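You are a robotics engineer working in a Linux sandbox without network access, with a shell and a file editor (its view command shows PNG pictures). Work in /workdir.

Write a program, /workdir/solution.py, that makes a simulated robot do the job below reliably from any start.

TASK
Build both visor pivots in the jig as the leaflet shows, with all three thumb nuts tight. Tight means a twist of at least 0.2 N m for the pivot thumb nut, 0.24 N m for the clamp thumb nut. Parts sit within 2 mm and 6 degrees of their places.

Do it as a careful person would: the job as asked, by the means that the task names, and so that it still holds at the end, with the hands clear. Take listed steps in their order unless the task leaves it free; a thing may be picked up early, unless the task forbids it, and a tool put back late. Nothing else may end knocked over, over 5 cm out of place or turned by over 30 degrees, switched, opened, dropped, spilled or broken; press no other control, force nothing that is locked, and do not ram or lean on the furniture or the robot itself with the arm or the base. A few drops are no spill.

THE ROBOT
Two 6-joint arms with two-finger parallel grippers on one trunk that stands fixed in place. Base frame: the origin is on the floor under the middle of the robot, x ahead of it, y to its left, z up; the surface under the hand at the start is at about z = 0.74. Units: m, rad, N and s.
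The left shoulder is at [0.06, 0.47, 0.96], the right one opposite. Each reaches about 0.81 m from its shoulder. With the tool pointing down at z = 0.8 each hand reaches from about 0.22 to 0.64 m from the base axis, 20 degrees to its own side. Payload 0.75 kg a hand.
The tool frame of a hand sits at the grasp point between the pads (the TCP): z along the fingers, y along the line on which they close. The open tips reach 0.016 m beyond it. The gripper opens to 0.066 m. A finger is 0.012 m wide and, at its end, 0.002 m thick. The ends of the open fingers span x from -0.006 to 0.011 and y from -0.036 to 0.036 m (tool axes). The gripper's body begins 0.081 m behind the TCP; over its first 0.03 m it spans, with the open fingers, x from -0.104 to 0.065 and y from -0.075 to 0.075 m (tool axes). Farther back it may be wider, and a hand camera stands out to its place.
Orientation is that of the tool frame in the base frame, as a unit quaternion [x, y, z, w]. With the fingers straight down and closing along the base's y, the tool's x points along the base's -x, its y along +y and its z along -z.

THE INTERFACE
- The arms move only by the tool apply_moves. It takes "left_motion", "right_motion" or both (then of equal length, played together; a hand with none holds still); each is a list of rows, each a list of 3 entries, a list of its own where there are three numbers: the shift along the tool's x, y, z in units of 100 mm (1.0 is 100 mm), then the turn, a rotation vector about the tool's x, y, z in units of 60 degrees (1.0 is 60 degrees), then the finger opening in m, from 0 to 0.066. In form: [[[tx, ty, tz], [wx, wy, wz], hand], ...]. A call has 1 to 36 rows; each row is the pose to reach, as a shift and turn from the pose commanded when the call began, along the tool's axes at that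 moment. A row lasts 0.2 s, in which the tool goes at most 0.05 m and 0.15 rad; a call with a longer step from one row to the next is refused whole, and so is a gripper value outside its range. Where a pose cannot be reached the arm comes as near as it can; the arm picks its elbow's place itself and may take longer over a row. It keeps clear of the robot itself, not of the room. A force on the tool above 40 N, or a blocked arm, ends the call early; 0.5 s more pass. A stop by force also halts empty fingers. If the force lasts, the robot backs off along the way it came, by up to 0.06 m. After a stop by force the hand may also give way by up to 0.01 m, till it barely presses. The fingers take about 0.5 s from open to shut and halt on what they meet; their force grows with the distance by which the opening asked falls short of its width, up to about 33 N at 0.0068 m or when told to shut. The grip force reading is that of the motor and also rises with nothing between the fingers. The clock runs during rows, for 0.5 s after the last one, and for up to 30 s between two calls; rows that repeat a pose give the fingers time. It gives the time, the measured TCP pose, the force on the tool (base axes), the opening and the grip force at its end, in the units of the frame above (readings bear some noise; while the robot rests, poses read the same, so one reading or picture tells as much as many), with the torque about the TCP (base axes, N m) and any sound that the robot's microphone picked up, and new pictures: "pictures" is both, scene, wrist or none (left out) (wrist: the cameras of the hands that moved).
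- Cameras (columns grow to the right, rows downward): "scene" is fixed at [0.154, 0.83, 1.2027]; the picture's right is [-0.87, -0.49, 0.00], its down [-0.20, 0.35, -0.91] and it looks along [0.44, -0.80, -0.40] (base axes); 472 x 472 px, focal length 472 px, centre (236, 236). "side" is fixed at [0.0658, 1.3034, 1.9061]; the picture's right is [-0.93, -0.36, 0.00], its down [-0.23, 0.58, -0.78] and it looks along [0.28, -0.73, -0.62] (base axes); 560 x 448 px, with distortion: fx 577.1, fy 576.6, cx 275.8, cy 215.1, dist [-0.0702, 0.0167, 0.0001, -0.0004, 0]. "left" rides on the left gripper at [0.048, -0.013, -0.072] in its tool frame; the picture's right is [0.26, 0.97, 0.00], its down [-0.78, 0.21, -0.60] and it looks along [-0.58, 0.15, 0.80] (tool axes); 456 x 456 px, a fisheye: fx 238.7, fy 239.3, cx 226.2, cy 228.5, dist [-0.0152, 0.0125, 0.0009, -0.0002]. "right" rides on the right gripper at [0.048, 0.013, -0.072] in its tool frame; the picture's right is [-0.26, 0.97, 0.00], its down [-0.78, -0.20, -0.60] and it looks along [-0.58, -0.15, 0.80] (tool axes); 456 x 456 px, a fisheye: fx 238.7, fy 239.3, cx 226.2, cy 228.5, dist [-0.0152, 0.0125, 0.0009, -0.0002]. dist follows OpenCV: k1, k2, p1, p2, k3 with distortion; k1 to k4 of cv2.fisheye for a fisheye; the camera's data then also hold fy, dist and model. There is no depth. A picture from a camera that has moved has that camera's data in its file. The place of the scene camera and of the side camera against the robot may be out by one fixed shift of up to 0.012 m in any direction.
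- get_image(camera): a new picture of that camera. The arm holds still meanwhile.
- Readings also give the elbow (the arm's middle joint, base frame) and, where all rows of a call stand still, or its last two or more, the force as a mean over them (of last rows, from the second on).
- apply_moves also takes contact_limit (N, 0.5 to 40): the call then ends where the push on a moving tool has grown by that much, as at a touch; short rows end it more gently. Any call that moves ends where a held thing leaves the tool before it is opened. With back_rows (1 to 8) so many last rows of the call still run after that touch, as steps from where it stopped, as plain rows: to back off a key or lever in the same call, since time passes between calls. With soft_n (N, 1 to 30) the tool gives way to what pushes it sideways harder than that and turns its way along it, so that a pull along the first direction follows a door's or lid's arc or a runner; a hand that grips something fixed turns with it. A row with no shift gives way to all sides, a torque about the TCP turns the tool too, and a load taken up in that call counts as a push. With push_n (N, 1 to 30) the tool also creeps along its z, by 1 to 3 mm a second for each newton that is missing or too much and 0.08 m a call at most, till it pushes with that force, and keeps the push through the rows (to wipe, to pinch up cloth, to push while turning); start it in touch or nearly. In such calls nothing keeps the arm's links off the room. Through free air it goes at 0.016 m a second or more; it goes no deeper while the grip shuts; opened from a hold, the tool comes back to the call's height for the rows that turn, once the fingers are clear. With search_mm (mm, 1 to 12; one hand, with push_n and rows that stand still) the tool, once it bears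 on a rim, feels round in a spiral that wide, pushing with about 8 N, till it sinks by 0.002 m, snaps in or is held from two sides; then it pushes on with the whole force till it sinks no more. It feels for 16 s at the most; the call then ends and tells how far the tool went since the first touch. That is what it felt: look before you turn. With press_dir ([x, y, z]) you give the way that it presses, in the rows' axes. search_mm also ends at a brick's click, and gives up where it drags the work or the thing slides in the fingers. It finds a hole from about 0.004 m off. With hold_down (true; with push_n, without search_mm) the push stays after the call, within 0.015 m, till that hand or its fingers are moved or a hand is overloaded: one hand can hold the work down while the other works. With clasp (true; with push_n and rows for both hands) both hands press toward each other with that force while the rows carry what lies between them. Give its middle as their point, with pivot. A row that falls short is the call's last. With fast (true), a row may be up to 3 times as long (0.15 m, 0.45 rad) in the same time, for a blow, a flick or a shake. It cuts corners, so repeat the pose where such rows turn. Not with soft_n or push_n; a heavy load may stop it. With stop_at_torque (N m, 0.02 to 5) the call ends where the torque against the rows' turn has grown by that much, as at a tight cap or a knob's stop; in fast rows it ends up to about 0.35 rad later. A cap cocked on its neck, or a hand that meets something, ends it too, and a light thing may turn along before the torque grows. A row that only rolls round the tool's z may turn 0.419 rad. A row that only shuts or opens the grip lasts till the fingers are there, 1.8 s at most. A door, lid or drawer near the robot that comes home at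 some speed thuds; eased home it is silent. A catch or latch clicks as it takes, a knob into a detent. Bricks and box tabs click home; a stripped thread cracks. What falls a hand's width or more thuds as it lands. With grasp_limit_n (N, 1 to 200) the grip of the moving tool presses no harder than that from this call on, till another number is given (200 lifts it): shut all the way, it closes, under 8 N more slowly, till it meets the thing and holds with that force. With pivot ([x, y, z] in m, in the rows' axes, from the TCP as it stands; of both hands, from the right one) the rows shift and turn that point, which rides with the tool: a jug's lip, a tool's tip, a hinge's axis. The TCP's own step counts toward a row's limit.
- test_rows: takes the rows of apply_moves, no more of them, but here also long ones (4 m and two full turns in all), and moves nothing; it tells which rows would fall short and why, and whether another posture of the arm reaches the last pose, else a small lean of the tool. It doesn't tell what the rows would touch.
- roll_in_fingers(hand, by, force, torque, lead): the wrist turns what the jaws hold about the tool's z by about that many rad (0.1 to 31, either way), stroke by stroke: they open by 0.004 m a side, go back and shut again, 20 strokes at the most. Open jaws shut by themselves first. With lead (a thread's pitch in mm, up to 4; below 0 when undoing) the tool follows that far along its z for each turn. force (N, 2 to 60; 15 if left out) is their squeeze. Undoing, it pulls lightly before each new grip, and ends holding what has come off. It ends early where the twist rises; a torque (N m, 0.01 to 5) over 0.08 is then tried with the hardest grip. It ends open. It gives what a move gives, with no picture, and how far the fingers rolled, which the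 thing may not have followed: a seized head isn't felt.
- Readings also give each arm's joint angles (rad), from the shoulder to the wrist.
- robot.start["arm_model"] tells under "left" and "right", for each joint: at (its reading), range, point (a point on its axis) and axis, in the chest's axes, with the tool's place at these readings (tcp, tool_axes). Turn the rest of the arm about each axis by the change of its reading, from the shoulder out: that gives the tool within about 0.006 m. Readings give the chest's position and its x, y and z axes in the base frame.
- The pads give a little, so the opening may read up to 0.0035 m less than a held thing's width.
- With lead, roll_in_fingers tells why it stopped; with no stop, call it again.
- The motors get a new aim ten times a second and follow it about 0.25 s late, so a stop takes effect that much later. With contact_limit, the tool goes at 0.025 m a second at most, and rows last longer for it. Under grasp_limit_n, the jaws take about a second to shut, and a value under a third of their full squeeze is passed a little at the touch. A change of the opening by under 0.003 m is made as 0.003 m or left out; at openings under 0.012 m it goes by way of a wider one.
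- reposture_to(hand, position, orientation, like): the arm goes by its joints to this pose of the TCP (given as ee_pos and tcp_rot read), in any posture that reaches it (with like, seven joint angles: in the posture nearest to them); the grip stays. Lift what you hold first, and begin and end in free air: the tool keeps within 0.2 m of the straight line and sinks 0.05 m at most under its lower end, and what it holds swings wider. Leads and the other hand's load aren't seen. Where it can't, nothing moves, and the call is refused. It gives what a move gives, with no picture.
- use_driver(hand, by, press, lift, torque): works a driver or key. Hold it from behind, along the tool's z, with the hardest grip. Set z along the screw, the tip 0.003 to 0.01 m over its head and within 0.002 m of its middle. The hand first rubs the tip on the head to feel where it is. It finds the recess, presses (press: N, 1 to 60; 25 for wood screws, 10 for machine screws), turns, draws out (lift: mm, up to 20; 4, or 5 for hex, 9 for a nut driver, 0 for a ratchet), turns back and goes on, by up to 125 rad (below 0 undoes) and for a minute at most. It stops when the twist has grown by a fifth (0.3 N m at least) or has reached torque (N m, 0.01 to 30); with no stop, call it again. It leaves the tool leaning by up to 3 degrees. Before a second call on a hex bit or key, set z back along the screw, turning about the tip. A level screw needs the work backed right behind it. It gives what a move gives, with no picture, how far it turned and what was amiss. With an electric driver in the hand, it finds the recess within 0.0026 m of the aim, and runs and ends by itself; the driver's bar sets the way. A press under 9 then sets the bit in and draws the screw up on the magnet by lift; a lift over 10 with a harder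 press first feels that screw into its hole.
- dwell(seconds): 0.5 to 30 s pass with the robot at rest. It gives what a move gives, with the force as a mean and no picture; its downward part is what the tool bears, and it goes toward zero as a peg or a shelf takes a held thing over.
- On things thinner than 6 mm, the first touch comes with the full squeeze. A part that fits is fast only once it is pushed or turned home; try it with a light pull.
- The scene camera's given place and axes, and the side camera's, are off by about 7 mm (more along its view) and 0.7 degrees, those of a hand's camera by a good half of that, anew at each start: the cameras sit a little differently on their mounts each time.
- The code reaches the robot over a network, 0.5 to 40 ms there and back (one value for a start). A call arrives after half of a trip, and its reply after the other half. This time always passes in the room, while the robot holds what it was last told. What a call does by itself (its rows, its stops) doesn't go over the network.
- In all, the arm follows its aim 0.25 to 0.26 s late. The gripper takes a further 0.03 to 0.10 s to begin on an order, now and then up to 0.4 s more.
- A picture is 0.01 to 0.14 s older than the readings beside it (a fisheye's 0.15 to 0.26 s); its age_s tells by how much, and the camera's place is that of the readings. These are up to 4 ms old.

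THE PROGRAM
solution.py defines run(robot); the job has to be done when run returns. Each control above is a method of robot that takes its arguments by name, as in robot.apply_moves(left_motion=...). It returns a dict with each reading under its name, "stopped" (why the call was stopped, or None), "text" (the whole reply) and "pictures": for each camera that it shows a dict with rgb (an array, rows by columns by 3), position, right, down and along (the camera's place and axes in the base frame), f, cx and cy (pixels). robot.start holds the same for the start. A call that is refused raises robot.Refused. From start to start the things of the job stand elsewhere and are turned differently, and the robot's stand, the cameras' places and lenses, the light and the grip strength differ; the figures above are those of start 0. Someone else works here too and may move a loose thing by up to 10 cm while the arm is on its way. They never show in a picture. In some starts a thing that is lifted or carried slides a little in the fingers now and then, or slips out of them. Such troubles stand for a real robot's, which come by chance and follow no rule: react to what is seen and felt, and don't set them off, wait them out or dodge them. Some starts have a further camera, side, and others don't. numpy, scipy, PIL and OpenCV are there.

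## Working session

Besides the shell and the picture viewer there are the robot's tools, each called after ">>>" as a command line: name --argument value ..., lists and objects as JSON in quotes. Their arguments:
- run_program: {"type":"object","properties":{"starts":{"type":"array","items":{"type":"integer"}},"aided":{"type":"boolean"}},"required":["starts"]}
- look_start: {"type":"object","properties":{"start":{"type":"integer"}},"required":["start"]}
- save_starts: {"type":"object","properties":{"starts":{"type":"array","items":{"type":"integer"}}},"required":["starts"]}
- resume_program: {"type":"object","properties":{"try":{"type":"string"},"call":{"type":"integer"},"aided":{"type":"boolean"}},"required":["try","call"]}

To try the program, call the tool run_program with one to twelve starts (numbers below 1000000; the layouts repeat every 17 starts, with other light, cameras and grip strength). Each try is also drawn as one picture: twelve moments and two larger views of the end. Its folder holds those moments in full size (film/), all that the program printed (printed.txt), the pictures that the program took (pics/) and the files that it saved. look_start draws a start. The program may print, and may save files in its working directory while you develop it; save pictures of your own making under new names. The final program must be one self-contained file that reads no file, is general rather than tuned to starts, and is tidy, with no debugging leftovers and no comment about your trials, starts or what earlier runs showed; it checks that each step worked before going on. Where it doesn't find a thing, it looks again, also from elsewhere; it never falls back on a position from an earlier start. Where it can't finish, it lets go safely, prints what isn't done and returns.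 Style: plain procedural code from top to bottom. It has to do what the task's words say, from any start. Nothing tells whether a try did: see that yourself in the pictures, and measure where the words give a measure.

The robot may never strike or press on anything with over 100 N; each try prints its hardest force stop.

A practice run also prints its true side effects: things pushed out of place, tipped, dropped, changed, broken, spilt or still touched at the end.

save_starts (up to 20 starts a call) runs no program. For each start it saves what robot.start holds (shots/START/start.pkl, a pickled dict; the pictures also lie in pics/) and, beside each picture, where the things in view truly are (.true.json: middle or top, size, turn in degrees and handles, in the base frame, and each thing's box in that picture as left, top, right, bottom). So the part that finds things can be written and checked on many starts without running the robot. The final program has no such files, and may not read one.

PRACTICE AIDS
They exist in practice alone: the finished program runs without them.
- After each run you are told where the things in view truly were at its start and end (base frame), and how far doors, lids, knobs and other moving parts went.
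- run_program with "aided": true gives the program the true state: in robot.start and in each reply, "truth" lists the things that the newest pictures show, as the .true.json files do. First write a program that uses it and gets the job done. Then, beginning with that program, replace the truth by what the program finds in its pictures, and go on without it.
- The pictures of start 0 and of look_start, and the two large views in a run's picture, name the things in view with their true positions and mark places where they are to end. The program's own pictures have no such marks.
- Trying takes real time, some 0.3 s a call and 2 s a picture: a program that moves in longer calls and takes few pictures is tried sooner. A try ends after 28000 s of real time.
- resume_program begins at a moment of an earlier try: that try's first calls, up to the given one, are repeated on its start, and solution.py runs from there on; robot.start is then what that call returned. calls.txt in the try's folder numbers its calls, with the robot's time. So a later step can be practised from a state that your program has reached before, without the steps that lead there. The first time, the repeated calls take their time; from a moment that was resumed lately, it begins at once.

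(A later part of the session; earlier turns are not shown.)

```bash
cd /workdir; cat src/g_work.py
```

```text
# ---------------------------------------------------------------- the jig and what goes on it

# For each part: its place on the back plate (plate and clamp nut: on the jig), the direction from which the pads
# close on it there (None: any), and the pins that it meets on its way down, each as the part's height over its
# place when it meets the pin, the place of the hole along the part, and how freely the arm may shake then.
PLACES = dict(plate=((54, 0, DECK), 0, [(6.0, 0, 1)]),
              clamp=((0, 0, 27), None, [(16.5, 0, 1)]),
              pawl=((47, 16, 8), 0, [(7.6, 0, 1)]),
              buffer=((32, 2, 8), np.pi / 2, [(7.6, 0, 1)]),
              catch=((30, -16, 8), 0, [(7.6, 10, 1)]),
              wheel=((0, 0, 8), 0, [(28.8, 0, 1), (9.1, 0, 0.6)]),
              cover=((0, 0, 18), 0, [(19.0, 0, 1), (6.0, 56, 0.4)]),
              nut=((0, 0, 26), None, [(11.5, 0, 1)]))
TWISTS = dict(clamp=0.40, nut=0.34)      # N m, with a margin over what is asked
STEPS = [(kind, side) for kind in PLACES for side in (0, 1) if (kind, side) != ('clamp', 1)]


def place_of(kind, side):
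    """A part's pose on the jig."""
    under = np.eye(4) if kind in ('plate', 'clamp') else shift(*PLACES['plate'][0])
    return turn(z=side * np.pi) @ under @ shift(*PLACES[kind][0])


def fitting_point(kind, side):
    return apply(place_of(kind, side), [GRIPS[kind][0], 0, 0])


def fitters(kind, side):
    """The hands that reach a part's place from straight above."""
    point = apply(state['things']['jig'], fitting_point(kind, side))
    return [hand for hand in HANDS if norm((point - arms[hand]['shoulder'])[:2]) < REACH - 17]


def see_work(view, radius=14):
    """Fits the jig, with what is built on it, to a view; the back plate under the hand counts most.
    Tells whether it was there."""
    hold, jig = arms[view['hand']]['holds'], state['things']['jig']
    others = [(hold['kind'], view_tool(view) @ hold['pose'])] if hold else []
    under = (inv(jig) @ view_tool(view))[0, 3]
    SHAPES['work'] = joined([('jig', np.eye(4), 0.3 if len(state['built']) > 1 else 1)] + [
        (kind, T, 1 if kind == 'plate' and T[0, 3] * under > -1000 else 0.3) for kind, T in state['built']])
    jig, spread = flat(*jig[:2, 3], TABLE, yaw_of(jig)), [5, 5, 1, 0.005, 0.005, 0.05]
    starts = [jig @ turn(z=a) for a in np.arange(-(radius // 10), radius // 10 + 1) * 0.02]
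    start = slide('work', starts, view, radius, others, blur=1 + radius / 20)[0][1]
    result = max((fit('work', start @ shift(*d), [view], spread, others, start, reaches=(3, 2))
                  for d in ((0, 0), (2.5, 0), (-2.5, 0), (0, 2), (0, -2))),
                 key=lambda r: r['score'] - PEN * (r['pose'][2, 3] - TABLE - 0.4) ** 2)
    result = fit('work', result['pose'], [view], spread, others, start, reaches=(2, 1.5, 1.5))
    note('   work', unstep(inv(state['things']['jig']) @ result['pose']) * [1, 1, 1, 1e3, 1e3, 1e3],  #D
         round(result['score'], 2), round(result['seen'], 2))  #D
    if result['score'] > 0.35:
        state['things']['jig'] = result['pose']
    return result['score'] > 0.35


def overview(hand, x, y, lean):
    arms[hand]['opening'] = OPEN
    return look_from(hand, within_reach(hand, shift(x, y, 915) @ turn(y=-lean) @ DOWN))


def find_jig(views):
    """Finds the jig again in views from high up, wherever it has been pushed, and then from close by."""
    before = state['things']['jig']
    yaws = yaw_of(before) + np.radians(np.arange(-87, 88, 3))
    for jig in (best_place('jig', fixture_map(views), yaws, -0.7, before[:2, 3], 160), before):
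        state['things']['jig'], middle = jig, apply(jig, [0, 0, DECK])
        hand = views[-1]['hand']
        view = look_from(hand, viewpoint(hand, middle, 110, 0, 0))
        keep('drawn', view)  #D
        note('jig at', show(jig))  #D
        if see_work(view, 30):
            return
    raise Trouble('the jig is not to be found')


def cost_of_shifts(shifts):
    """How awkward the work would be with the jig shifted so; endless where some place on it is out of reach."""
    jig = state['things']['jig']
    points = apply(jig, [fitting_point(*job) for job in STEPS])[:, :2]
    own = [int(side != (jig[1, 0] < 0) or kind == 'clamp') for kind, side in STEPS]
    far = np.array([norm(points + shifts[:, None] - arms[hand]['shoulder'][:2]) for hand in HANDS])
    limit = REACH - np.where(shifts.any(1), 29, 19)
    passed_over = (far[own, :, range(len(own))] > limit + 4).sum(0)
    overhang = (state['front'] + 5 - apply(jig, SHAPES['jig']['corners'])[:, 0].min() - shifts[:, 0]).clip(0)
    return np.where((far.min(0).max(1) < limit) & (overhang < 60), 25 * passed_over + 4 * overhang, np.inf)


def next_pull():
    """The hand and the shift of the next pull that brings all places on the jig within reach; None if they are.
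    An arm is strong enough for this only near the line to its shoulder."""
    jig, plan = state['things']['jig'], floor_plan('jig')
    under = np.zeros((121, 121), np.float32)
    outline = np.round(apply(turn(z=yaw_of(jig)), np.c_[box(-133, 133, -53, 53), np.zeros(4)])[:, 1::-1] / CELL)
    cv2.fillConvexPoly(under, outline.astype(np.int32) + 60, 1)
    shifts = np.stack(np.meshgrid(np.arange(-280, 61, 5.0), np.arange(-240, 241, 5.0), indexing='ij'), -1)
    at, here = jig[:2, 3] + shifts, (56, 48)
    boards, parts = (cv2.filter2D(np.float32(plan == h), -1, under)[tuple(cells_of(at).T)].T for h in (8, TAKEN))
    toll = np.where(boards < boards[here] + 0.5, 150 * (parts > 0.5) + 5 * (boards > 0.5), np.inf)
    legs = []
    for hand, way, slant in product(HANDS, (1, -1), (0, 0.24, -0.24)):
        line = arms[hand]['shoulder'][:2] - at
        along, cost = way * unit(line) @ turn(z=slant)[:2, :2], 60.0
        for length in np.arange(5, 185, 5):
            end = tuple(np.round((shifts + along * length) / 5 + here).astype(int).clip(0, (68, 96)).transpose(2, 0, 1))
            far = np.maximum(norm(line), norm(line - along * length))
            cost = cost + toll[end] + 3 - way + 4 * abs(slant) + np.where(far < REACH + 105, far > REACH + 40, np.inf)
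            if length > 15 and length % 10 == 0:
                legs.append((hand, np.r_[along[here] * length, 0], end, cost))
    value = cost_of_shifts(shifts.reshape(-1, 2)).reshape(toll.shape)
    stay = value[here]
    for _ in range(7):
        value = np.min([value] + [cost + value[end] for _, _, end, cost in legs], 0)
    if value[here] == np.inf:
        raise Trouble('there is no room to draw the jig within reach')
    return min(legs, key=lambda leg: (leg[3] + value[leg[2]])[here])[:2] if value[here] < stay else None


def pull_jig(hand, d):
    """Takes the jig by its middle stud, with one pad behind it, and slides it by d."""
    use(hand)
    stud = apply(state['things']['jig'], [0, 0, 32])
    out = unit((stud - arms[hand]['shoulder']) * [1, 1, 0])
    line = d * np.sign(d @ out)
    for lean in np.arange(0, 1.0, 0.04):
        G = turn(z=np.arctan2(line[1], line[0])) @ turn(y=-lean) @ turn(z=np.pi / 2) @ DOWN @ shift(-4, 0, 5 - TIP)
        if all(reachable(hand, shift(*stud + d * k) @ G, REACH - 12) for k in (0, 1)):
            break
    arms[hand]['opening'] = 28
    view = look_from(hand, shift(*stud) @ G @ shift(z=-45))
    keep('stud', view)  #D
    if not see_work(view, 25):
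        raise Trouble('the jig is not where it was')
    stud = apply(state['things']['jig'], [0, 0, 30 + 5 * lean])
    note('pull', hand, stud, d, lean)  #D
    settle_at(hand, shift(*stud) @ G, 2.5)
    set_fingers(hand, 0, grasp_limit_n=200)
    if gap_of(hand) > 3:
        start = tool(hand)
        give = 4 * unit(d) + 25 * (unit(d) - out * (unit(d) @ out)) + [0, 0, 3]
        move(hand, shift(*give) @ start, shift(*d + give) @ start, pace=8, rest=1)
        regain_command(hand)
        note('   pulled', (tool(hand) - start)[:3, 3], gap_of(hand))  #D
        state['things']['jig'] = shift(*(tool(hand) - start)[:2, 3]) @ state['things']['jig']
    let_go(hand, 28)
    x, y = state['things']['jig'][:2, 3]
    find_jig([overview(hand, x - 30 - 40 * k, y + 50 * k, 0) for k in (-1, 1)])


def plan_fitting(part, side):
    """A grip with which a hand can both take a part and fit it: (hand, grip, opening, pose on the jig), or None."""
    kind, things, found = part['kind'], standing(part), []
    closing = PLACES[kind][1]
    for hand in fitters(kind, side) if part['flat'] else ():
        for spin in spins(kind):
            G = grip_on(kind, spin)
            opening, gap = free_opening(part['pose'] @ G, GRIPS[kind][2], things)
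            if gap < 2 or not reachable(hand, part['pose'] @ G):
                continue
            ways = spins(kind)[::3] if closing is None else [closing, closing + np.pi]
            for way in ways if SHAPES[kind].get('round') else [spin]:
                end = state['things']['jig'] @ place_of(kind, side) @ grip_on(kind, way)
                if reachable(hand, end, REACH - 6):
                    cost = sum(abs(posture(hand, T)[5]) for T in (part['pose'] @ G, end)) - gap * 4
                    found.append((cost, hand, G, opening, way))
    return min(found, key=lambda c: c[0])[1:] if found else None


def aim(hand, kind, side, way, offset):
    """The tool's pose that holds the part at this offset from its place."""
    held = arms[hand]['holds']['pose']
    goal = state['things']['jig'] @ place_of(kind, side) @ offset
    if SHAPES[kind].get('round'):
        goal = goal @ turn(z=way - yaw_of(inv(held) @ DOWN))
    return goal @ inv(held)


def error_of(hand, kind, side):
    """The held part's pose to its place."""
    return inv(state['things']['jig'] @ place_of(kind, side)) @ tool(hand) @ arms[hand]['holds']['pose']


def see_both(hand):
    """Finds the held part and the work in the newest picture."""
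    view, kind = take_view(hand), arms[hand]['holds']['kind']
    found = in_hand(hand, view, 2), see_work(view)
    keep('over', view, kind=kind, held=arms[hand]['holds']['pose'], jig=state['things']['jig'],  #D
         built=list(state['built']))  #D
    if not all(found):
        raise Trouble('the %s is not where it should be' % ('jig' if found[0] else kind))


def find_pin(hand, kind, side, way, level, hole, vigour):
    """Sets the held part down on a pin, each time where the hole is then most likely to meet it, till it sinks."""
    line = np.arange(-3, 3.01, 0.2)
    spots = np.stack(np.meshgrid(line * (hole < 30), line), -1)
    chance = np.exp(-(norm(spots) / 1.0) ** 2) + 0.05 * np.exp(-(norm(spots) / 2.5) ** 2)
    for _ in range(14):
        x, y = spots.reshape(-1, 2)[cv2.GaussianBlur(chance, (0, 0), 2.5).argmax()]
        offset = shift(x, y, level) if hole < 30 else flat(0, 0, level, y / hole)
        peck(hand, aim(hand, kind, side, way, offset), 5, vigour, pictures='wrist')
        see_both(hand)
        miss = apply(error_of(hand, kind, side) @ shift(hole), [0, 0, 0]) - [hole, 0, level]
        note('   peck', level, np.array([x, y]), miss, unstep(error_of(hand, kind, side))[3:] * 1e3,  #D
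             'F', np.array(state['reply'][hand + '_ft_force']), arms[hand]['landing'] * 1e3)  #D
        if miss[2] < -2.2:
            return
        chance *= 1 - 0.85 * np.exp(-(norm(spots - miss[:2] * [hole < 30, 1]) / 0.8) ** 4)
    raise Trouble('the %s does not go onto its pin' % kind)


def fit_part(hand, kind, side, way):
    """Carries the held part to its place and pushes it home, or as far as its thread."""
    pins = PLACES[kind][2]
    travel(hand, aim(hand, kind, side, way, shift(z=pins[0][0] + 13)), rest=1, pictures='wrist')
    see_both(hand)
    note('   hover', unstep(error_of(hand, kind, side)) * [1, 1, 1, 1e3, 1e3, 1e3])  #D
    for pin in pins:
        find_pin(hand, kind, side, way, *pin)
    left = error_of(hand, kind, side)[2, 3] - 5 * (kind in TWISTS)
    bear(hand, [shift(z=-d) @ tool(hand) for d in np.r_[np.arange(0, left, 2.5), left, left]], 3)
    note('   home', unstep(error_of(hand, kind, side)) * [1, 1, 1, 1e3, 1e3, 1e3],  #D
         'F', np.array(state['reply'][hand + '_ft_force']))  #D
    bear(hand, [tool(hand)], None)


def on_its_pin(kind, side, view, height=0.0):
    """Fits a part that should sit this high over its place. Gives its pose to the place, or None."""
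    jig = state['things']['jig']
    place, others = jig @ place_of(kind, side), [(other, jig @ T) for other, T in state['built']]
    spread = [0.4, 0.4, 3, 0.02, 0.02, 0.001 if SHAPES[kind].get('round') else 0.1]
    starts = [place @ flat(0, 0, height + z, yaw) for z in (0, 2.5, -2 if height else 6)
              for yaw in ((0, 0.1, -0.1, 0.2) if kind == 'pawl' else (0,))]
    others = [other for other in others if norm(other[1][:3, 3] - place[:3, 3]) > 1]
    result = max((fit(kind, T, [view], spread, others) for T in starts), key=lambda r: r['score'])
    keep('placed', view, kind=kind, pose=result['pose'], jig=jig, built=list(state['built']))  #D
    note('   placed', kind, unstep(inv(place) @ result['pose']) * [1, 1, 1, 1e3, 1e3, 1e3], round(result['score'], 2))  #D
    return inv(place) @ result['pose'] if result['score'] > 0.4 else None


def tighten(hand, twist):
    """Turns a nut on with the hardest grip till the wrist's give shows this twist. Tells whether it came to that."""
    arm = arms[hand]
    if arm['command'] is None:
        regain_command(hand)
    set_fingers(hand, 0, grasp_limit_n=200)
    for k in range(16):
        angle = arm['sense'] * arm['command'][5] + 0.06
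        if angle > HIGHEST[5] or roll(hand, angle)['stopped']:
            break
        felt = WRIST_STIFFNESS * (angle - arm['sense'] * read_joints(hand)[5] - 0.005)
        note('     twist', round(angle, 2), round(felt, 2), state['reply'][hand + '_torque'][2], round(gap_of(hand), 1))  #D
        if felt >= twist:
            return True
        if k > 2 and felt < 0.09:
            break
    return False


def screw_down(hand, kind, side, height):
    """Runs a nut down its stud with a light grip, stroke by stroke, and tightens it."""
    arm, (_, tips, width), trim, heights = arms[hand], GRIPS[kind], 0.0, []

    def over_stud(z):
        point = apply(state['things']['jig'] @ place_of(kind, side), [0, 0, z + tips + TIP])
        return flat(*point, yaw_of(tool(hand) @ DOWN)) @ DOWN

    for _ in range(24):
        arm['opening'] = width + 12
        roll(hand, -2.7, wait=1, pictures='wrist')
        view = take_view(hand)
        seen = on_its_pin(kind, side, view, height) if see_work(view) else None
        if seen is None:
            raise Trouble('the %s is not on its stud' % kind)
        height = max(0, seen[2, 3])
        heights.append(height)
        off = pose_gap(over_stud(height), tool(hand))[:3]
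        note('    stroke', round(height, 1), off, round(trim, 1))  #D
        report(kind, side)  #D
        trim = np.clip(trim + 0.5 * off[2], -8, 8)
        if abs(off).max() > 2.2:
            peck(hand, over_stud(height), 0, 0.7)
        set_fingers(hand, 0, rest=0, grasp_limit_n=12)
        stalled = len(heights) < 2 or 2.5 < height > heights[-2] - 0.3
        bear(hand, [over_stud(height + trim - 1 - 5 * stalled)], None)
        reply = roll(hand, 2.7 if height > 2.5 else 2.1, stop_at_torque=0.1)
        if (reply['stopped'] or height < 2.5) and tighten(hand, TWISTS[kind]):
            return
        bear(hand, [over_stud(height + trim - 0.8)], None)
    raise Trouble('the %s does not come tight' % kind)


def look_down(hand):
    """Opens the hand wide over the work and finds the work."""
    arms[hand]['opening'] = OPEN
    view = look_from(hand, raised(hand, shift(*tool(hand)[:2, 0] * -10) @ tool(hand), tool(hand)[2, 3] + 5))
    if not see_work(view):
        raise Trouble('the jig is not where it was')
    return view


def finish(hand, kind, side):
    """Lets go of a fitted part, or first screws it down, and looks whether it sits in its place."""
    height, arms[hand]['holds'] = error_of(hand, kind, side)[2, 3], None
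    if kind in TWISTS:
        screw_down(hand, kind, side, height)
        bear(hand, [tool(hand)], None)
    here = tool(hand)  #D
    let_go(hand, GRIPS[kind][2] + 9)
    note('   risen', (tool(hand) - here)[:3, 3])  #D
    view = look_down(hand)
    seen = on_its_pin(kind, side, view)
    report(kind, side)  #D
    if seen is None or seen[2, 3] > 2.5:
        raise Trouble('the %s does not sit in its place' % kind)
    state['built'].append((kind, place_of(kind, side)))
    state['mistaken'] = []
    if kind in ('pawl', 'buffer', 'catch', 'wheel'):
        straighten_pawl(hand, side, view)


def straighten_pawl(hand, side, view):
    """A pawl is free to swing on its pin. Where a view shows it askew, squares it between the pads."""
    for _ in range(2):
        seen = on_its_pin('pawl', side, view)
        report('pawl', side)  #D
        grips = [state['things']['jig'] @ place_of('pawl', side) @ grip_on('pawl', spin) for spin in spins('pawl')]
        grips = [T for T in grips if reachable(hand, T, REACH - 6)]
        if seen is None or abs(yaw_of(seen)) < 0.05 or not grips:
            return
        grip = min(grips, key=lambda T: abs(posture(hand, T)[5] - read_joints(hand)[5]))
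        arms[hand]['opening'] = 24
        see_work(look_from(hand, grip @ shift(z=-25)))
        settle_at(hand, state['things']['jig'] @ place_of('pawl', side) @ grip_on(
            'pawl', np.pi * (abs(yaw_of(inv(state['things']['jig'] @ place_of('pawl', side)) @ grip @ DOWN)) > 1.5)))
        set_fingers(hand, 0, grasp_limit_n=200)
        let_go(hand, 22)
        view = look_down(hand)


# ---------------------------------------------------------------- the job

def survey():
    """Views of the whole table, half of them by each hand."""
    views = []
    for hand, edge, inward in (('left', 560, -1), ('right', -460, 1)):
        use(hand)
        for x, lean, ys in ((300, 0, (0, 200, 400)), (425, 0, (480, 300, 100)), (545, 0.35, (0, 200, 400))):
            views += [overview(hand, x, edge + inward * y, lean) for y in ys]
    for view in views:  #D
        keep('survey', view)  #D
    return views


def jig_views(hand, jig):
    """Views of the jig with the hand turned and leant in many ways."""
    use(hand)
    centre, views = apply(jig, [0, 0, DECK]), []
    out = centre - arms[hand]['shoulder']
    for spin, lean, tip, distance in ((0, 0, 0, 130), (-1.2, 0.5, 0.3, 100), (-2.4, 0.3, -0.3, 140),
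                                      (0, 0.7, 0, 80), (1.2, 0.5, -0.35, 100), (2.4, 0.3, 0.3, 140)):
        for more in np.arange(0, 1, 0.05):
            T = shift(*centre) @ turn(z=np.arctan2(out[1], out[0])) @ turn(y=-lean - more) @ turn(x=tip) \
                @ turn(z=spin) @ DOWN @ shift(-10, 0, -distance)
            if reachable(hand, T, REACH - 4):
                views.append(look_from(hand, T))
                break
    for view in views:  #D
        keep('jig', view)  #D
    return views


def take_stock():
    """Finds the jig and all loose parts; the first time also the boards, and the errors of the arms."""
    views = survey()
    if 'things' in state:
        find_jig(views)
    else:
        for hand in HANDS:
            find_mount(hand, [view for view in views if view['hand'] == hand])
        things = find_fixtures(views)
        calibrate(views + jig_views('right', things['jig']) + jig_views('left', things['jig']), things)
        state['things'] = things
    state['loose'] = find_parts(views)


def fetch(kind, side):
    """Gets a part into a hand that can fit it, first moving it to a better spot if need be."""
    place, other = (apply(state['things']['jig'], fitting_point(kind, k)) for k in (side, 1 - side))
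    parts = [part for part in state['loose'] if part['kind'] == kind]
    if not parts:
        raise Trouble('no %s is to be seen' % kind)
    part = min(parts, key=lambda p: (other - place)[1] * middle_of(p)[1] - 1e6 * is_over('jig', middle_of(p)))
    for _ in range(6):
        examine(part)
        plan = plan_fitting(part, side)
        if plan is None:
            lay_aside(part, fitters(kind, side))
        elif take(plan[0], part, *plan[1:3]):
            return plan[0], plan[3]
        if not any(other is part for other in state['loose']):
            part = state['loose'][-1]
    raise Trouble('the %s cannot be taken' % kind)


def do_step(kind, side):
    for _ in range(8 * (not state['built'] or not all(fitters(*job) for job in STEPS))):
        pull = next_pull()
        if pull is None:
            break
        pull_jig(*pull)
    hand, way = fetch(kind, side)
    fit_part(hand, kind, side, way)
    finish(hand, kind, side)


def run(robot):
    state.update(robot=robot, reply=robot.start, built=[], loose=[], mistaken=[])
    for hand in HANDS:
        set_up_arm(hand, robot.start)
    mishaps, unsure = [], True
    while len(state['built']) < len(STEPS) and mishaps.count(len(state['built'])) < 3 and len(mishaps) < 5:
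        try:
            if unsure:
                for hand in HANDS:
                    free_hand(hand)
                take_stock()
            unsure = False
            snap(STEPS[len(state['built'])])  #D
            do_step(*STEPS[len(state['built'])])
        except (Trouble, robot.Refused) as trouble:
            print('Mishap:', trouble)
            note('MISHAP', trouble)  #D
            mishaps.append(len(state['built']))
            unsure = True
    for hand in HANDS:
        for action in (free_hand, park):
            try:
                action(hand)
            except (Trouble, robot.Refused) as trouble:
                print('Mishap:', trouble)
    left_over = ['%s %d' % (kind, side + 1) for kind, side in STEPS[len(state['built']):]]
    print('Not done: ' + ', '.join(left_over) if left_over else 'Both pivots are built and all three nuts are tight.')
```

```bash
cd /workdir; cat src/e_part.py src/f_grip.py src/dev.py
```

```text
# ---------------------------------------------------------------- loose parts

def middle_of(part):
    return apply(part['pose'], SHAPES[part['kind']]['middle'])


def lowest(kind, T):
    return apply(T, SHAPES[kind]['corners'])[:, 2].min()


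def is_over(name, point, margin=0.0):
    reach = SHAPES['jig' if name == 'jig' else 'board']['corners'].max(0)[:2] + margin
    return (abs(apply(inv(state['things'][name]), point)[:2]) < reach).all()


def levels_at(point):
    """The heights at which a part may lie there."""
    if is_over('jig', point, 5):
        return TABLE + DECK + np.array([0, 9, 19, -DECK][:4 if len(state['built']) else 1])
    return [TABLE + 8 * any(is_over(hand, point) for hand in HANDS)]


def viewpoint(hand, point, distance, bearing, slant):
    """A pose from which the camera sees a point past the fingertips, looking by slant toward the bearing."""
    out = point - arms[hand]['shoulder']
    for lean in np.arange(0, 1.1, 0.06):
        for spin in (np.pi / 2, -np.pi / 2, np.pi) if point[0] > state['front'] + 270 else (0, np.pi / 2):
            T = shift(*point) @ turn(z=np.arctan2(out[1], out[0])) @ turn(y=-lean) \
                @ turn(slant * np.sin(bearing), -slant * np.cos(bearing)) @ turn(z=spin) @ DOWN \
                @ turn(y=0.2) @ shift(-36, 0, -distance)
            if stretch(hand, T) < REACH - 6 and T[2, 3] > TABLE + 68 and posture(hand, T) is not None:
                return T
    raise Trouble('the %s hand cannot look at %s' % (hand, point.round()))


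def attitudes(kind, any_way):
    """The ways in which a part may be turned: flat, or else also leaning on an edge, on its side or upside down."""
    yaws = [0] if SHAPES[kind].get('round') else np.radians(np.arange(0, 360, 10))
    if not any_way:
        return [turn(z=yaw) for yaw in yaws]
    if SHAPES[kind].get('round'):
        leans = [turn(z=a) @ turn(x=b) for a in np.radians(np.arange(0, 360, 30)) for b in (0.25, 0.5, 0.75)]
        return leans + [turn(z=a) @ turn(x=np.pi / 2) for a in np.radians(np.arange(0, 180, 15))]
    leans = [turn(y=0.3), turn(y=-0.3)]
    if SHAPES[kind]['size'] < 35:
        leans += [turn(x=a) for a in (0.6, -0.6, np.pi / 2)] + [turn(y=0.6), turn(y=-0.6)]
    else:
        leans += [turn(x=0.35), turn(x=-0.35)]
    if kind == 'catch':
        leans += [turn(x=-np.pi / 2), turn(x=np.pi) @ turn(y=-0.18)]
    return [turn(z=yaw) @ lean for yaw in yaws for lean in leans]


def guesses(kind, point, level, turns, views, radius):
    """The few poses near a point that match two views best."""
    middle, found = SHAPES[kind]['middle'], []
    eyes = [camera(view)[:3, 3] for view in views]
    starts = [shift(*point[:2], level - lowest(kind, R @ shift(*-middle))) @ R @ shift(*-middle) for R in turns]
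    for first, T in slide(kind, starts, views[0], radius, blur=1 + radius / 25)[:10]:
        for size in (1, 0.5) if SHAPES[kind]['size'] > 25 else ():
            nudges = np.r_[np.zeros((1, 3)), np.eye(3), -np.eye(3)] * [0.16, 0.12, 0.06] * size
            first, T = slide(kind, [T @ shift(*middle) @ turn(*d) @ shift(*-middle) for d in nudges], views[0], 4,
                             blur=1 + size)[0]
        second, U = slide(kind, [T], views[1], 18, blur=1.5)[0]
        a, b = (unit(apply(pose, middle) - eye) for pose, eye in zip((T, U), eyes))
        along = np.linalg.lstsq(np.transpose([a, -b]), eyes[1] - eyes[0], rcond=None)[0]
        miss = norm(eyes[0] + a * along[0] - eyes[1] - b * along[1])
        found.append((first + second / (1 + (miss / 4) ** 2),
                      shift(*eyes[0] + a * along[0] - apply(T, middle)) @ T))
    return [T for _, T in sorted(found, key=lambda pair: -pair[0])[:5]]


def measure(kind, point, views, radius):
    """The pose of a part near a point, and whether it lies flat."""
    spread = [6, 6, 6, 0.3, 0.3, 0.001 if SHAPES[kind].get('round') else 0.3]
    results = []
    for any_way in (False, True):
        results += [fit(kind, T, views, spread, reaches=(4, 3, 2, 2, 1.5)) for level in levels_at(point)
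                    for T in guesses(kind, point, level, attitudes(kind, any_way), views, radius)]
        best = max(results, key=lambda r: r['score'])
        best['flat'] = tilt_of(best['pose']) < 0.04 + 1 / SHAPES[kind]['size']
        if best['flat'] and best['score'] > 0.68:
            break
    T, middle = best['pose'], SHAPES[kind]['middle']
    best['raw'] = T  #D
    if best['flat']:
        T = flat(*apply(T, middle), yaw_of(T)) @ shift(*-middle)
    low = lowest(kind, T)
    if low < TABLE + 14 or not is_over('jig', apply(T, middle), SHAPES[kind]['size']):
        T = shift(z=TABLE + 8 * (low > TABLE + 4.5) - low) @ T
    return dict(best, pose=T)


def examine(part):
    """Takes a close look at a loose part from two sides, and from two more if that doesn't show it."""
    point = middle_of(part)
    hand = min(HANDS, key=lambda h: norm(point - arms[h]['shoulder']))
    use(hand)
    arms[hand]['opening'] = OPEN
    for bearings in ((1.3, -1.3), (-2.3, 0.7)):
        views = [look_from(hand, viewpoint(hand, point, 70, bearing, 0.3)) for bearing in bearings]
        result = measure(part['kind'], point, views, 30)
        for view in views:  #D
            keep('examine', view, kind=part['kind'], pose=result['pose'], point=point)  #D
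        note('examine', part['kind'], show(result['pose']), show(result['raw'])[[2, 4]], result['flat'], round(result['score'], 2))  #D
        if result['score'] > 0.45:
            return part.update(pose=result['pose'], flat=result['flat'])
    state['mistaken'].append(part)
    raise Trouble('the %s is not where it seemed to be' % part['kind'])


# ---------------------------------------------------------------- planning grips and resting places

# For each part: where along it the pads take it, how high over its foot the fingertips end, its width there.
GRIPS = dict(plate=(13.5, 3.0, 53.3), clamp=(0, 5.5, 31.5), pawl=(-3, 3.5, 11.8), buffer=(0, 3.2, 12.5),
             catch=(13.5, 3.5, 12.0), wheel=(0, 3.3, 36.5), cover=(4, 2.8, 54.2), nut=(0, 4.2, 25.0))
CELL = 2.5
CORNER = np.array([150, -750])
TAKEN = 99


def use(hand):
    """Gets the other arm out of this hand's way."""
    park(HANDS[hand == 'left'])


def standing(skip=None):
    """All that stands on the table, as (kind, pose)."""
    jig = state['things']['jig']
    return [('board', state['things'][hand]) for hand in HANDS] + [('jig', jig)] * (skip != 'jig') \
        + [(kind, jig @ T) for kind, T in state['built'] if skip != 'jig'] \
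        + [(part['kind'], part['pose']) for part in state['loose'] if part is not skip]


def hand_points(opening):
    """Points on the fingers and on the gripper's body."""
    blade = FINGER[0].reshape(2, 2, 2, 3)
    blade = np.array([blade[0] + (blade[1] - blade[0]) * k for k in (0, 0.07, 0.2, 0.4, 0.7, 1)])
    points = np.concatenate([(blade[:, 0] + (blade[:, 1] - blade[:, 0]) * k).reshape(-1, 3) for k in (0, 0.5, 1)])
    points = points + [0, opening / 2, 0]
    return np.r_[points, points * [1, -1, 1], [(x, y, -81) for x in (-104, 0, 65) for y in (-75, 0, 75)]]


def room(T, opening, things):
    """How near the hand comes to the table or to these things."""
    points = apply(T, hand_points(opening))
    gaps = [points[:, 2].min() - TABLE]
    for kind, U in things:
        if norm(U[:2, 3] - T[:2, 3]) < 2 * SHAPES[kind]['size'] + 120:
            bodies = SHAPES[kind]['solids'] if is_over('jig', U[:3, 3]) else [SHAPES[kind]['hull']]
            gaps += [-depth_in(planes, apply(inv(U), points)).max() for planes in bodies]
    return min(gaps)


def grip_on(kind, spin, pitch=0.0, roll=0.0, x=None, back=0.0):
    """The tool's pose in the part's frame. Nuts are taken on the tool's axis, all else in the middle of the pads."""
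    pad = 0.5 if kind in ('nut', 'clamp') and not pitch else 4.0
    return flat(GRIPS[kind][0] if x is None else x, 0, GRIPS[kind][1] + 2.5, spin) @ DOWN @ turn(y=pitch) \
        @ turn(x=roll) @ shift(-pad, 0, 2.5 - TIP - back)


def spins(kind):
    return np.radians(np.arange(0, 360, 15 if SHAPES[kind].get('round') else 180))


def reachable(hand, T, limit=REACH - 10):
    """Whether the hand gets to a pose and to the place above it, with some turn of the wrist to spare."""
    if max(stretch(hand, T), stretch(hand, T @ shift(z=-30))) > limit:
        return False
    q = posture(hand, T)
    return q is not None and abs(q[5]) < HIGHEST[5] - 0.2


def free_opening(T, width, things):
    """The opening with which the hand best gets down to a grip, and the room that it then has."""
    openings = [min(OPEN, width + extra) for extra in (14, 10, 7)]
    return max(((o, min(2.5, room(T, o, things), (o - width) / 2 - 2.5)) for o in openings), key=lambda c: c[1])


def floor_plan(skip):
    """The height of the free surfaces over the table, and TAKEN elsewhere."""
    plan = np.zeros((260, 600), np.uint8)
    for kind, T in standing(skip):
        outline = cv2.convexHull(cells_of(apply(T, SHAPES[kind]['corners']))[:, ::-1].astype(np.int32))
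        cv2.fillConvexPoly(plan, outline, 8 if kind == 'board' else TAKEN)
    return plan


def cells_of(points):
    return np.round((points[..., :2] - CORNER) / CELL).astype(int).clip(0, (259, 599))


def footprint(kind, margin):
    """Points that cover a part's outline, widened by a margin."""
    low, high = SHAPES[kind]['corners'].min(0) - margin, SHAPES[kind]['corners'].max(0) + margin
    xs, ys = (np.linspace(a, b, int((b - a) / 7) + 2) for a, b in zip(low[:2], high[:2]))
    points = np.array([(x, y, 0) for x in xs for y in ys])
    return points[norm(points) < high[0] + 1] if SHAPES[kind].get('round') else points


def resting_places(part, takers):
    """Poses in which a part would lie flat and free where one of these hands reaches it from straight above."""
    kind, plan, front = part['kind'], floor_plan(part), state['front']
    sides = [state['things'][hand][1, 3] for hand in HANDS]
    grid = np.array([(x, y, 0) for x in np.arange(front + 30, front + 290, 8.0)
                     for y in np.arange(sides[1] - 100, sides[0] + 100, 8.0)])
    far = np.min([norm((grid - arms[hand]['shoulder'])[:, :2]) for hand in takers], 0)
    grid, places = grid[(far < REACH - 24) & (far > 290)], []
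    for margin in (24, 15):
        for yaw in np.radians(np.arange(0, 360, 15)):
            U = turn(z=yaw) @ shift(-GRIPS[kind][0])
            points = grid[:, None] + apply(U, footprint(kind, margin))
            heights = plan[tuple(np.moveaxis(cells_of(points), -1, 0))]
            good = (np.ptp(heights, axis=1) == 0) & (heights[:, 0] < TAKEN) & (points[..., 0].min(1) > front)
            cost = norm(grid[:, :2] - middle_of(part)[:2]) + 300 * (margin < 20)
            places += [(cost[k], shift(*grid[k, :2], TABLE + heights[k, 0].item()) @ U) for k in np.flatnonzero(good)]
    return np.array([T for _, T in sorted(places, key=lambda pair: pair[0])]).reshape(-1, 4, 4)


def rough_grips(part):
    """All ways to take a part as it lies, the plainest first: (tool in the part's frame, width)."""
    kind, found = part['kind'], []
    x, _, width = GRIPS[kind]
    places = [(spin, x, width, 0) for spin in spins(kind)]
    if kind in ('pawl', 'catch'):
        middle, length = SHAPES[kind]['middle'][0], np.ptp(SHAPES[kind]['corners'][:, 0])
        places += [(spin, middle + d, width, 0.1) for spin in spins(kind) for d in (-5, 5)]
        places += [(spin + np.pi / 2, middle, length, 0.5) for spin in spins(kind)]
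    if kind in ('plate', 'cover'):
        places += [(spin, other, width, 0.2) for spin in spins(kind) for other in (-8, 26, 42)]
    for spin, x, width, cost in places:
        for pitch in np.radians(np.arange(-135, 225, 7.5)):
            for roll in [0] + [k * 3 / width for k in (-1, 1)]:
                G = grip_on(kind, spin, pitch, roll, x)
                lean = tilt_of(part['pose'] @ G @ DOWN)
                if lean < 0.9:
                    found.append((cost + lean + tilt_of(G @ DOWN) + abs(roll) * width / 8, G, width))
    return [(G, width) for _, G, width in sorted(found, key=lambda c: c[0])]


def plan_move(part, takers):
    """A way to take a part and lay it down flat for one of the takers: (hand, grip, opening, tool at the end)."""
    things, grips = standing(part), rough_grips(part)
    nearest = sorted(HANDS, key=lambda h: norm(middle_of(part) - arms[h]['shoulder']))
    for goals in (resting_places(part, takers), resting_places(part, nearest[:1])):
        for needed in (2.0, 0.7):
            for hand in nearest:
                for G, width in grips:
                    if stretch(hand, part['pose'] @ G) > REACH - 10:
                        continue
                    opening, gap = free_opening(part['pose'] @ G, width, things)
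                    if gap < needed:
                        G = G @ shift(z=-1.5)
                        opening, gap = free_opening(part['pose'] @ G, width, things)
                    if gap < needed or not reachable(hand, part['pose'] @ G):
                        continue
                    end = way_down(hand, goals @ righted(part['kind'], G), opening, things)
                    if end is not None:
                        return hand, G, opening, end
    return None


def way_down(hand, ends, opening, things):
    """An early one of these poses of the tool that the hand reaches with room to let go, or None."""
    far = norm((ends @ [0, 0, -WRIST, 1])[:, :3] - arms[hand]['shoulder'])
    ends = ends[(far < REACH - 20) & (far > 300)][:200:5]
    return next((T for T in ends if reachable(hand, T) and room(T, opening, things) > 1), None)


def righted(kind, G):
    """The tool's pose to a resting place when it sets a part down as upright as the hand's lean allows."""
    lean, pad = tilt_of(G @ DOWN), apply(G, [4, 0, TIP - 2.5])
    axis = unit(np.cross(G[:3, 2], [0, 0, -1]))
    U = shift(*pad) @ turn(*axis * max(0, lean - 0.8)) @ shift(*-pad)
    tips = apply(U @ G, hand_points(15))[:, 2].min()
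    return shift(z=max(1 - lowest(kind, U), 2.2 - tips)) @ U @ G


# ---------------------------------------------------------------- taking and laying down

def settle_at(hand, goal, tolerance=1.2, **options):
    """Moves to a pose, and again while it has come to rest off it."""
    move(hand, goal, pace=14, rest=1, **options)
    gap = pose_gap(goal, tool(hand))
    note('   arrive', gap * [1, 1, 1, 1e3, 1e3, 1e3])  #D
    for _ in range(3):
        if abs(pose_gap(goal, tool(hand))[:3]).max() > tolerance:
            move(hand, goal, rest=1, **options)
            note('   again ', pose_gap(goal, tool(hand)) * [1, 1, 1, 1e3, 1e3, 1e3])  #D


def in_hand(hand, view, slack=1.0):
    """Fits the held part to a view of the fingers. Tells whether it is still there."""
    hold, view = arms[hand]['holds'], dict(prepare(view), q=None)
    kind, expected = hold['kind'], hold['pose']
    spread = np.array([2, 1, 0.5, 0.01, 0.03, 0.02]) * slack
    if SHAPES[kind].get('round'):
        expected = expected @ turn(z=-yaw_of(DOWN @ expected))
        spread[5] = 0.001
    starts = [expected, slide(kind, [expected], view, 12)[0][1]]
    result = max((fit(kind, T, [view], spread, prior=expected) for T in starts), key=lambda r: r['score'])
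    note('   in hand', kind, unstep(inv(expected) @ result['pose']) * [1, 1, 1, 1e3, 1e3, 1e3],  #D
         round(result['score'], 2), round(result['seen'], 2), 'gap %.1f' % gap_of(hand))  #D
    hold['pose'] = result['pose']
    return result['score'] > 0.35


def take(hand, part, G, opening):
    """Picks a part up with the grip G. Tells whether the hand has it."""
    kind = part['kind']
    use(hand)
    arms[hand]['opening'] = opening
    view = look_from(hand, part['pose'] @ G @ shift(z=-30))
    start = slide(kind, [part['pose']], view, 16)[0][1]
    result = fit(kind, start, [view], [4, 4, 0.1, 0.002, 0.002, 0.001 if SHAPES[kind].get('round') else 0.05])
    keep('hover', view, kind=kind, pose=result['pose'])  #D
    note('take', hand, kind, unstep(inv(part['pose']) @ result['pose']) * [1, 1, 1, 1e3, 1e3, 1e3],  #D
         round(result['score'], 2))  #D
    if result['score'] < 0.4:
        return False
    part['pose'] = result['pose']
    settle_at(hand, part['pose'] @ G)
    set_fingers(hand, 0, pictures='wrist', grasp_limit_n=200)
    held = inv(tool(hand)) @ part['pose']
    held[1, 3] -= apply(held, [apply(G, [4, 0, TIP - 2.5])[0], 0, 5])[1]
    view = take_view(hand)
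    arms[hand]['holds'] = dict(kind=kind, pose=held, gap=gap_of(hand))
    state['loose'] = [other for other in state['loose'] if other is not part]
    gripped = gap_of(hand) > 4 and in_hand(hand, view)
    keep('closed', view, kind=kind, held=arms[hand]['holds']['pose'])  #D
    if gripped:
        draw_back(hand)
    else:
        let_go(hand, opening)
    return gripped


def let_go(hand, opening):
    """Opens the fingers and draws them back from what they held."""
    if arms[hand]['holds']:
        release(hand)
    set_fingers(hand, min(OPEN, opening))
    draw_back(hand)


def put_down(hand, end, opening):
    travel(hand, end @ shift(z=-30))
    move(hand, end, pace=14, rest=1)
    let_go(hand, opening)


def lay_aside(part, takers):
    """Lays a part down flat and free, if it can be where one of the takers reaches it."""
    plan = plan_move(part, takers)
    if plan is None:
        raise Trouble('there is no way to take the %s' % part['kind'])
    hand, G, opening, end = plan
    note('lay aside', hand, part['kind'], 'grip', show(G @ DOWN), 'to', show(end @ DOWN))  #D
    if take(hand, part, G, opening):
        put_down(hand, end, opening)


def free_hand(hand):
    """After a mishap: lays down what the hand holds, or lets go where it is, and lifts it clear."""
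    hold = arms[hand]['holds']
    if hold:
        draw_back(hand)
        part, opening = dict(kind=hold['kind'], pose=tool(hand) @ hold['pose']), min(OPEN, hold['gap'] + 10)
        end = way_down(hand, resting_places(part, [hand]) @ righted(hold['kind'], inv(hold['pose'])), opening, standing())
        if end is None:
            raise Trouble('there is no room to lay down the %s' % hold['kind'])
        put_down(hand, end, opening)
    elif tool(hand)[2, 3] < CLEAR - 40:
        let_go(hand, gap_of(hand) + 9)


import pickle, time, traceback
LOG = []; TRUTH = {}; MOVES = []; SNAPS = {}
DBG = open('dbg.txt', 'w')
np.set_printoptions(suppress=True, precision=1, linewidth=220)
def note(*a):
    print('[%d %.0fs]' % (state.get('calls', 0), state['reply']['time']), *a, file=DBG, flush=True)
_call = call
def call(control, **arguments):
    state['calls'] = state.get('calls', 0) + 1
    r = _call(control, **arguments)
    extra = [l for l in r['text'].split('\n') if not l.startswith(('left_', 'right_', 'time', 'chest', 'left joints', 'right joints', 'stops so far'))]
    if extra or r['stopped']: note('  >', control, extra)
    for t in r.get('truth') or []: pass
    return r
def keep(tag, view, **more):
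    v = {k: view[k] for k in ('hand', 'q', 'gap', 'lens')}
    v['png'] = cv2.imencode('.png', view['rgb'])[1]
    LOG.append(dict(tag=tag, view=v, call=state['calls'], truth=state['reply'].get('truth'), **more))
_run = run
def run(robot):
    try:
        _run(robot)
    except Exception:
        traceback.print_exc(file=DBG); traceback.print_exc(limit=-2)
    s = dict(robot.start); s['pictures'] = {k: v for k, v in s['pictures'].items() if k in HANDS}
    pickle.dump(dict(start=s, log=LOG, moves=MOVES, snaps=SNAPS, arms=arms, state={k: v for k, v in state.items() if k not in ('robot', 'reply', 'views')}), open('log.pkl', 'wb'))
    DBG.flush()
NAMES={'back plate':'plate','ratchet wheel':'wheel','pawl':'pawl','buffer':'buffer','release catch':'catch','pivot cover':'cover','pivot thumb nut':'nut','clamp thumb nut':'clamp'}
OFF=dict(plate=8,cover=18,pawl=-13.3,catch=20)
def show(T): return np.r_[T[:3,3],np.degrees(yaw_of(T)),np.degrees(tilt_of(T))]
def true_pose(t): return flat(t['centre'][0]*1e3,t['centre'][1]*1e3,t['foot_top_z'][0]*1e3,np.radians(t['yaw']))@shift(-OFF.get(NAMES.get(t['name']),0))
def true_parts():
    J=[true_pose(t) for t in TRUTH.values() if t['name']=='pivot jig'][0];d=state['things']['jig'][:3,3]-J[:3,3];out=[]
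    for t in list(TRUTH.values())[::-1]:
        if t['name'] in NAMES and not any(p['kind']==NAMES[t['name']] and norm(p['pose'][:3,3]-true_pose(t)[:3,3])<110 for p in out):
            out.append(dict(kind=NAMES[t['name']],pose=shift(*d)@true_pose(t),flat=True))
    return out
def report(kind,side):
    L=state['reply'].get('truth') or [];J=[t for t in L if t['name']=='pivot jig']
    if not J: return
    J=true_pose(J[0])
    if abs(wrap(yaw_of(J)-yaw_of(state['things']['jig'])))>1.5: J=J@turn(z=np.pi)
    c=[(unstep(inv(J@place_of(kind,side))@true_pose(t))*[1,1,1,57.3,57.3,57.3],t['tilt']) for t in L if NAMES.get(t['name'])==kind]
    if c: note('TRUE',kind,side,*min(c,key=lambda d:norm(d[0][:3])))
def snap(label):
    SNAPS[state['calls']] = pickle.dumps((arms, {k: v for k, v in state.items() if k not in ('robot', 'reply', 'views')})); note('=====', label)
```

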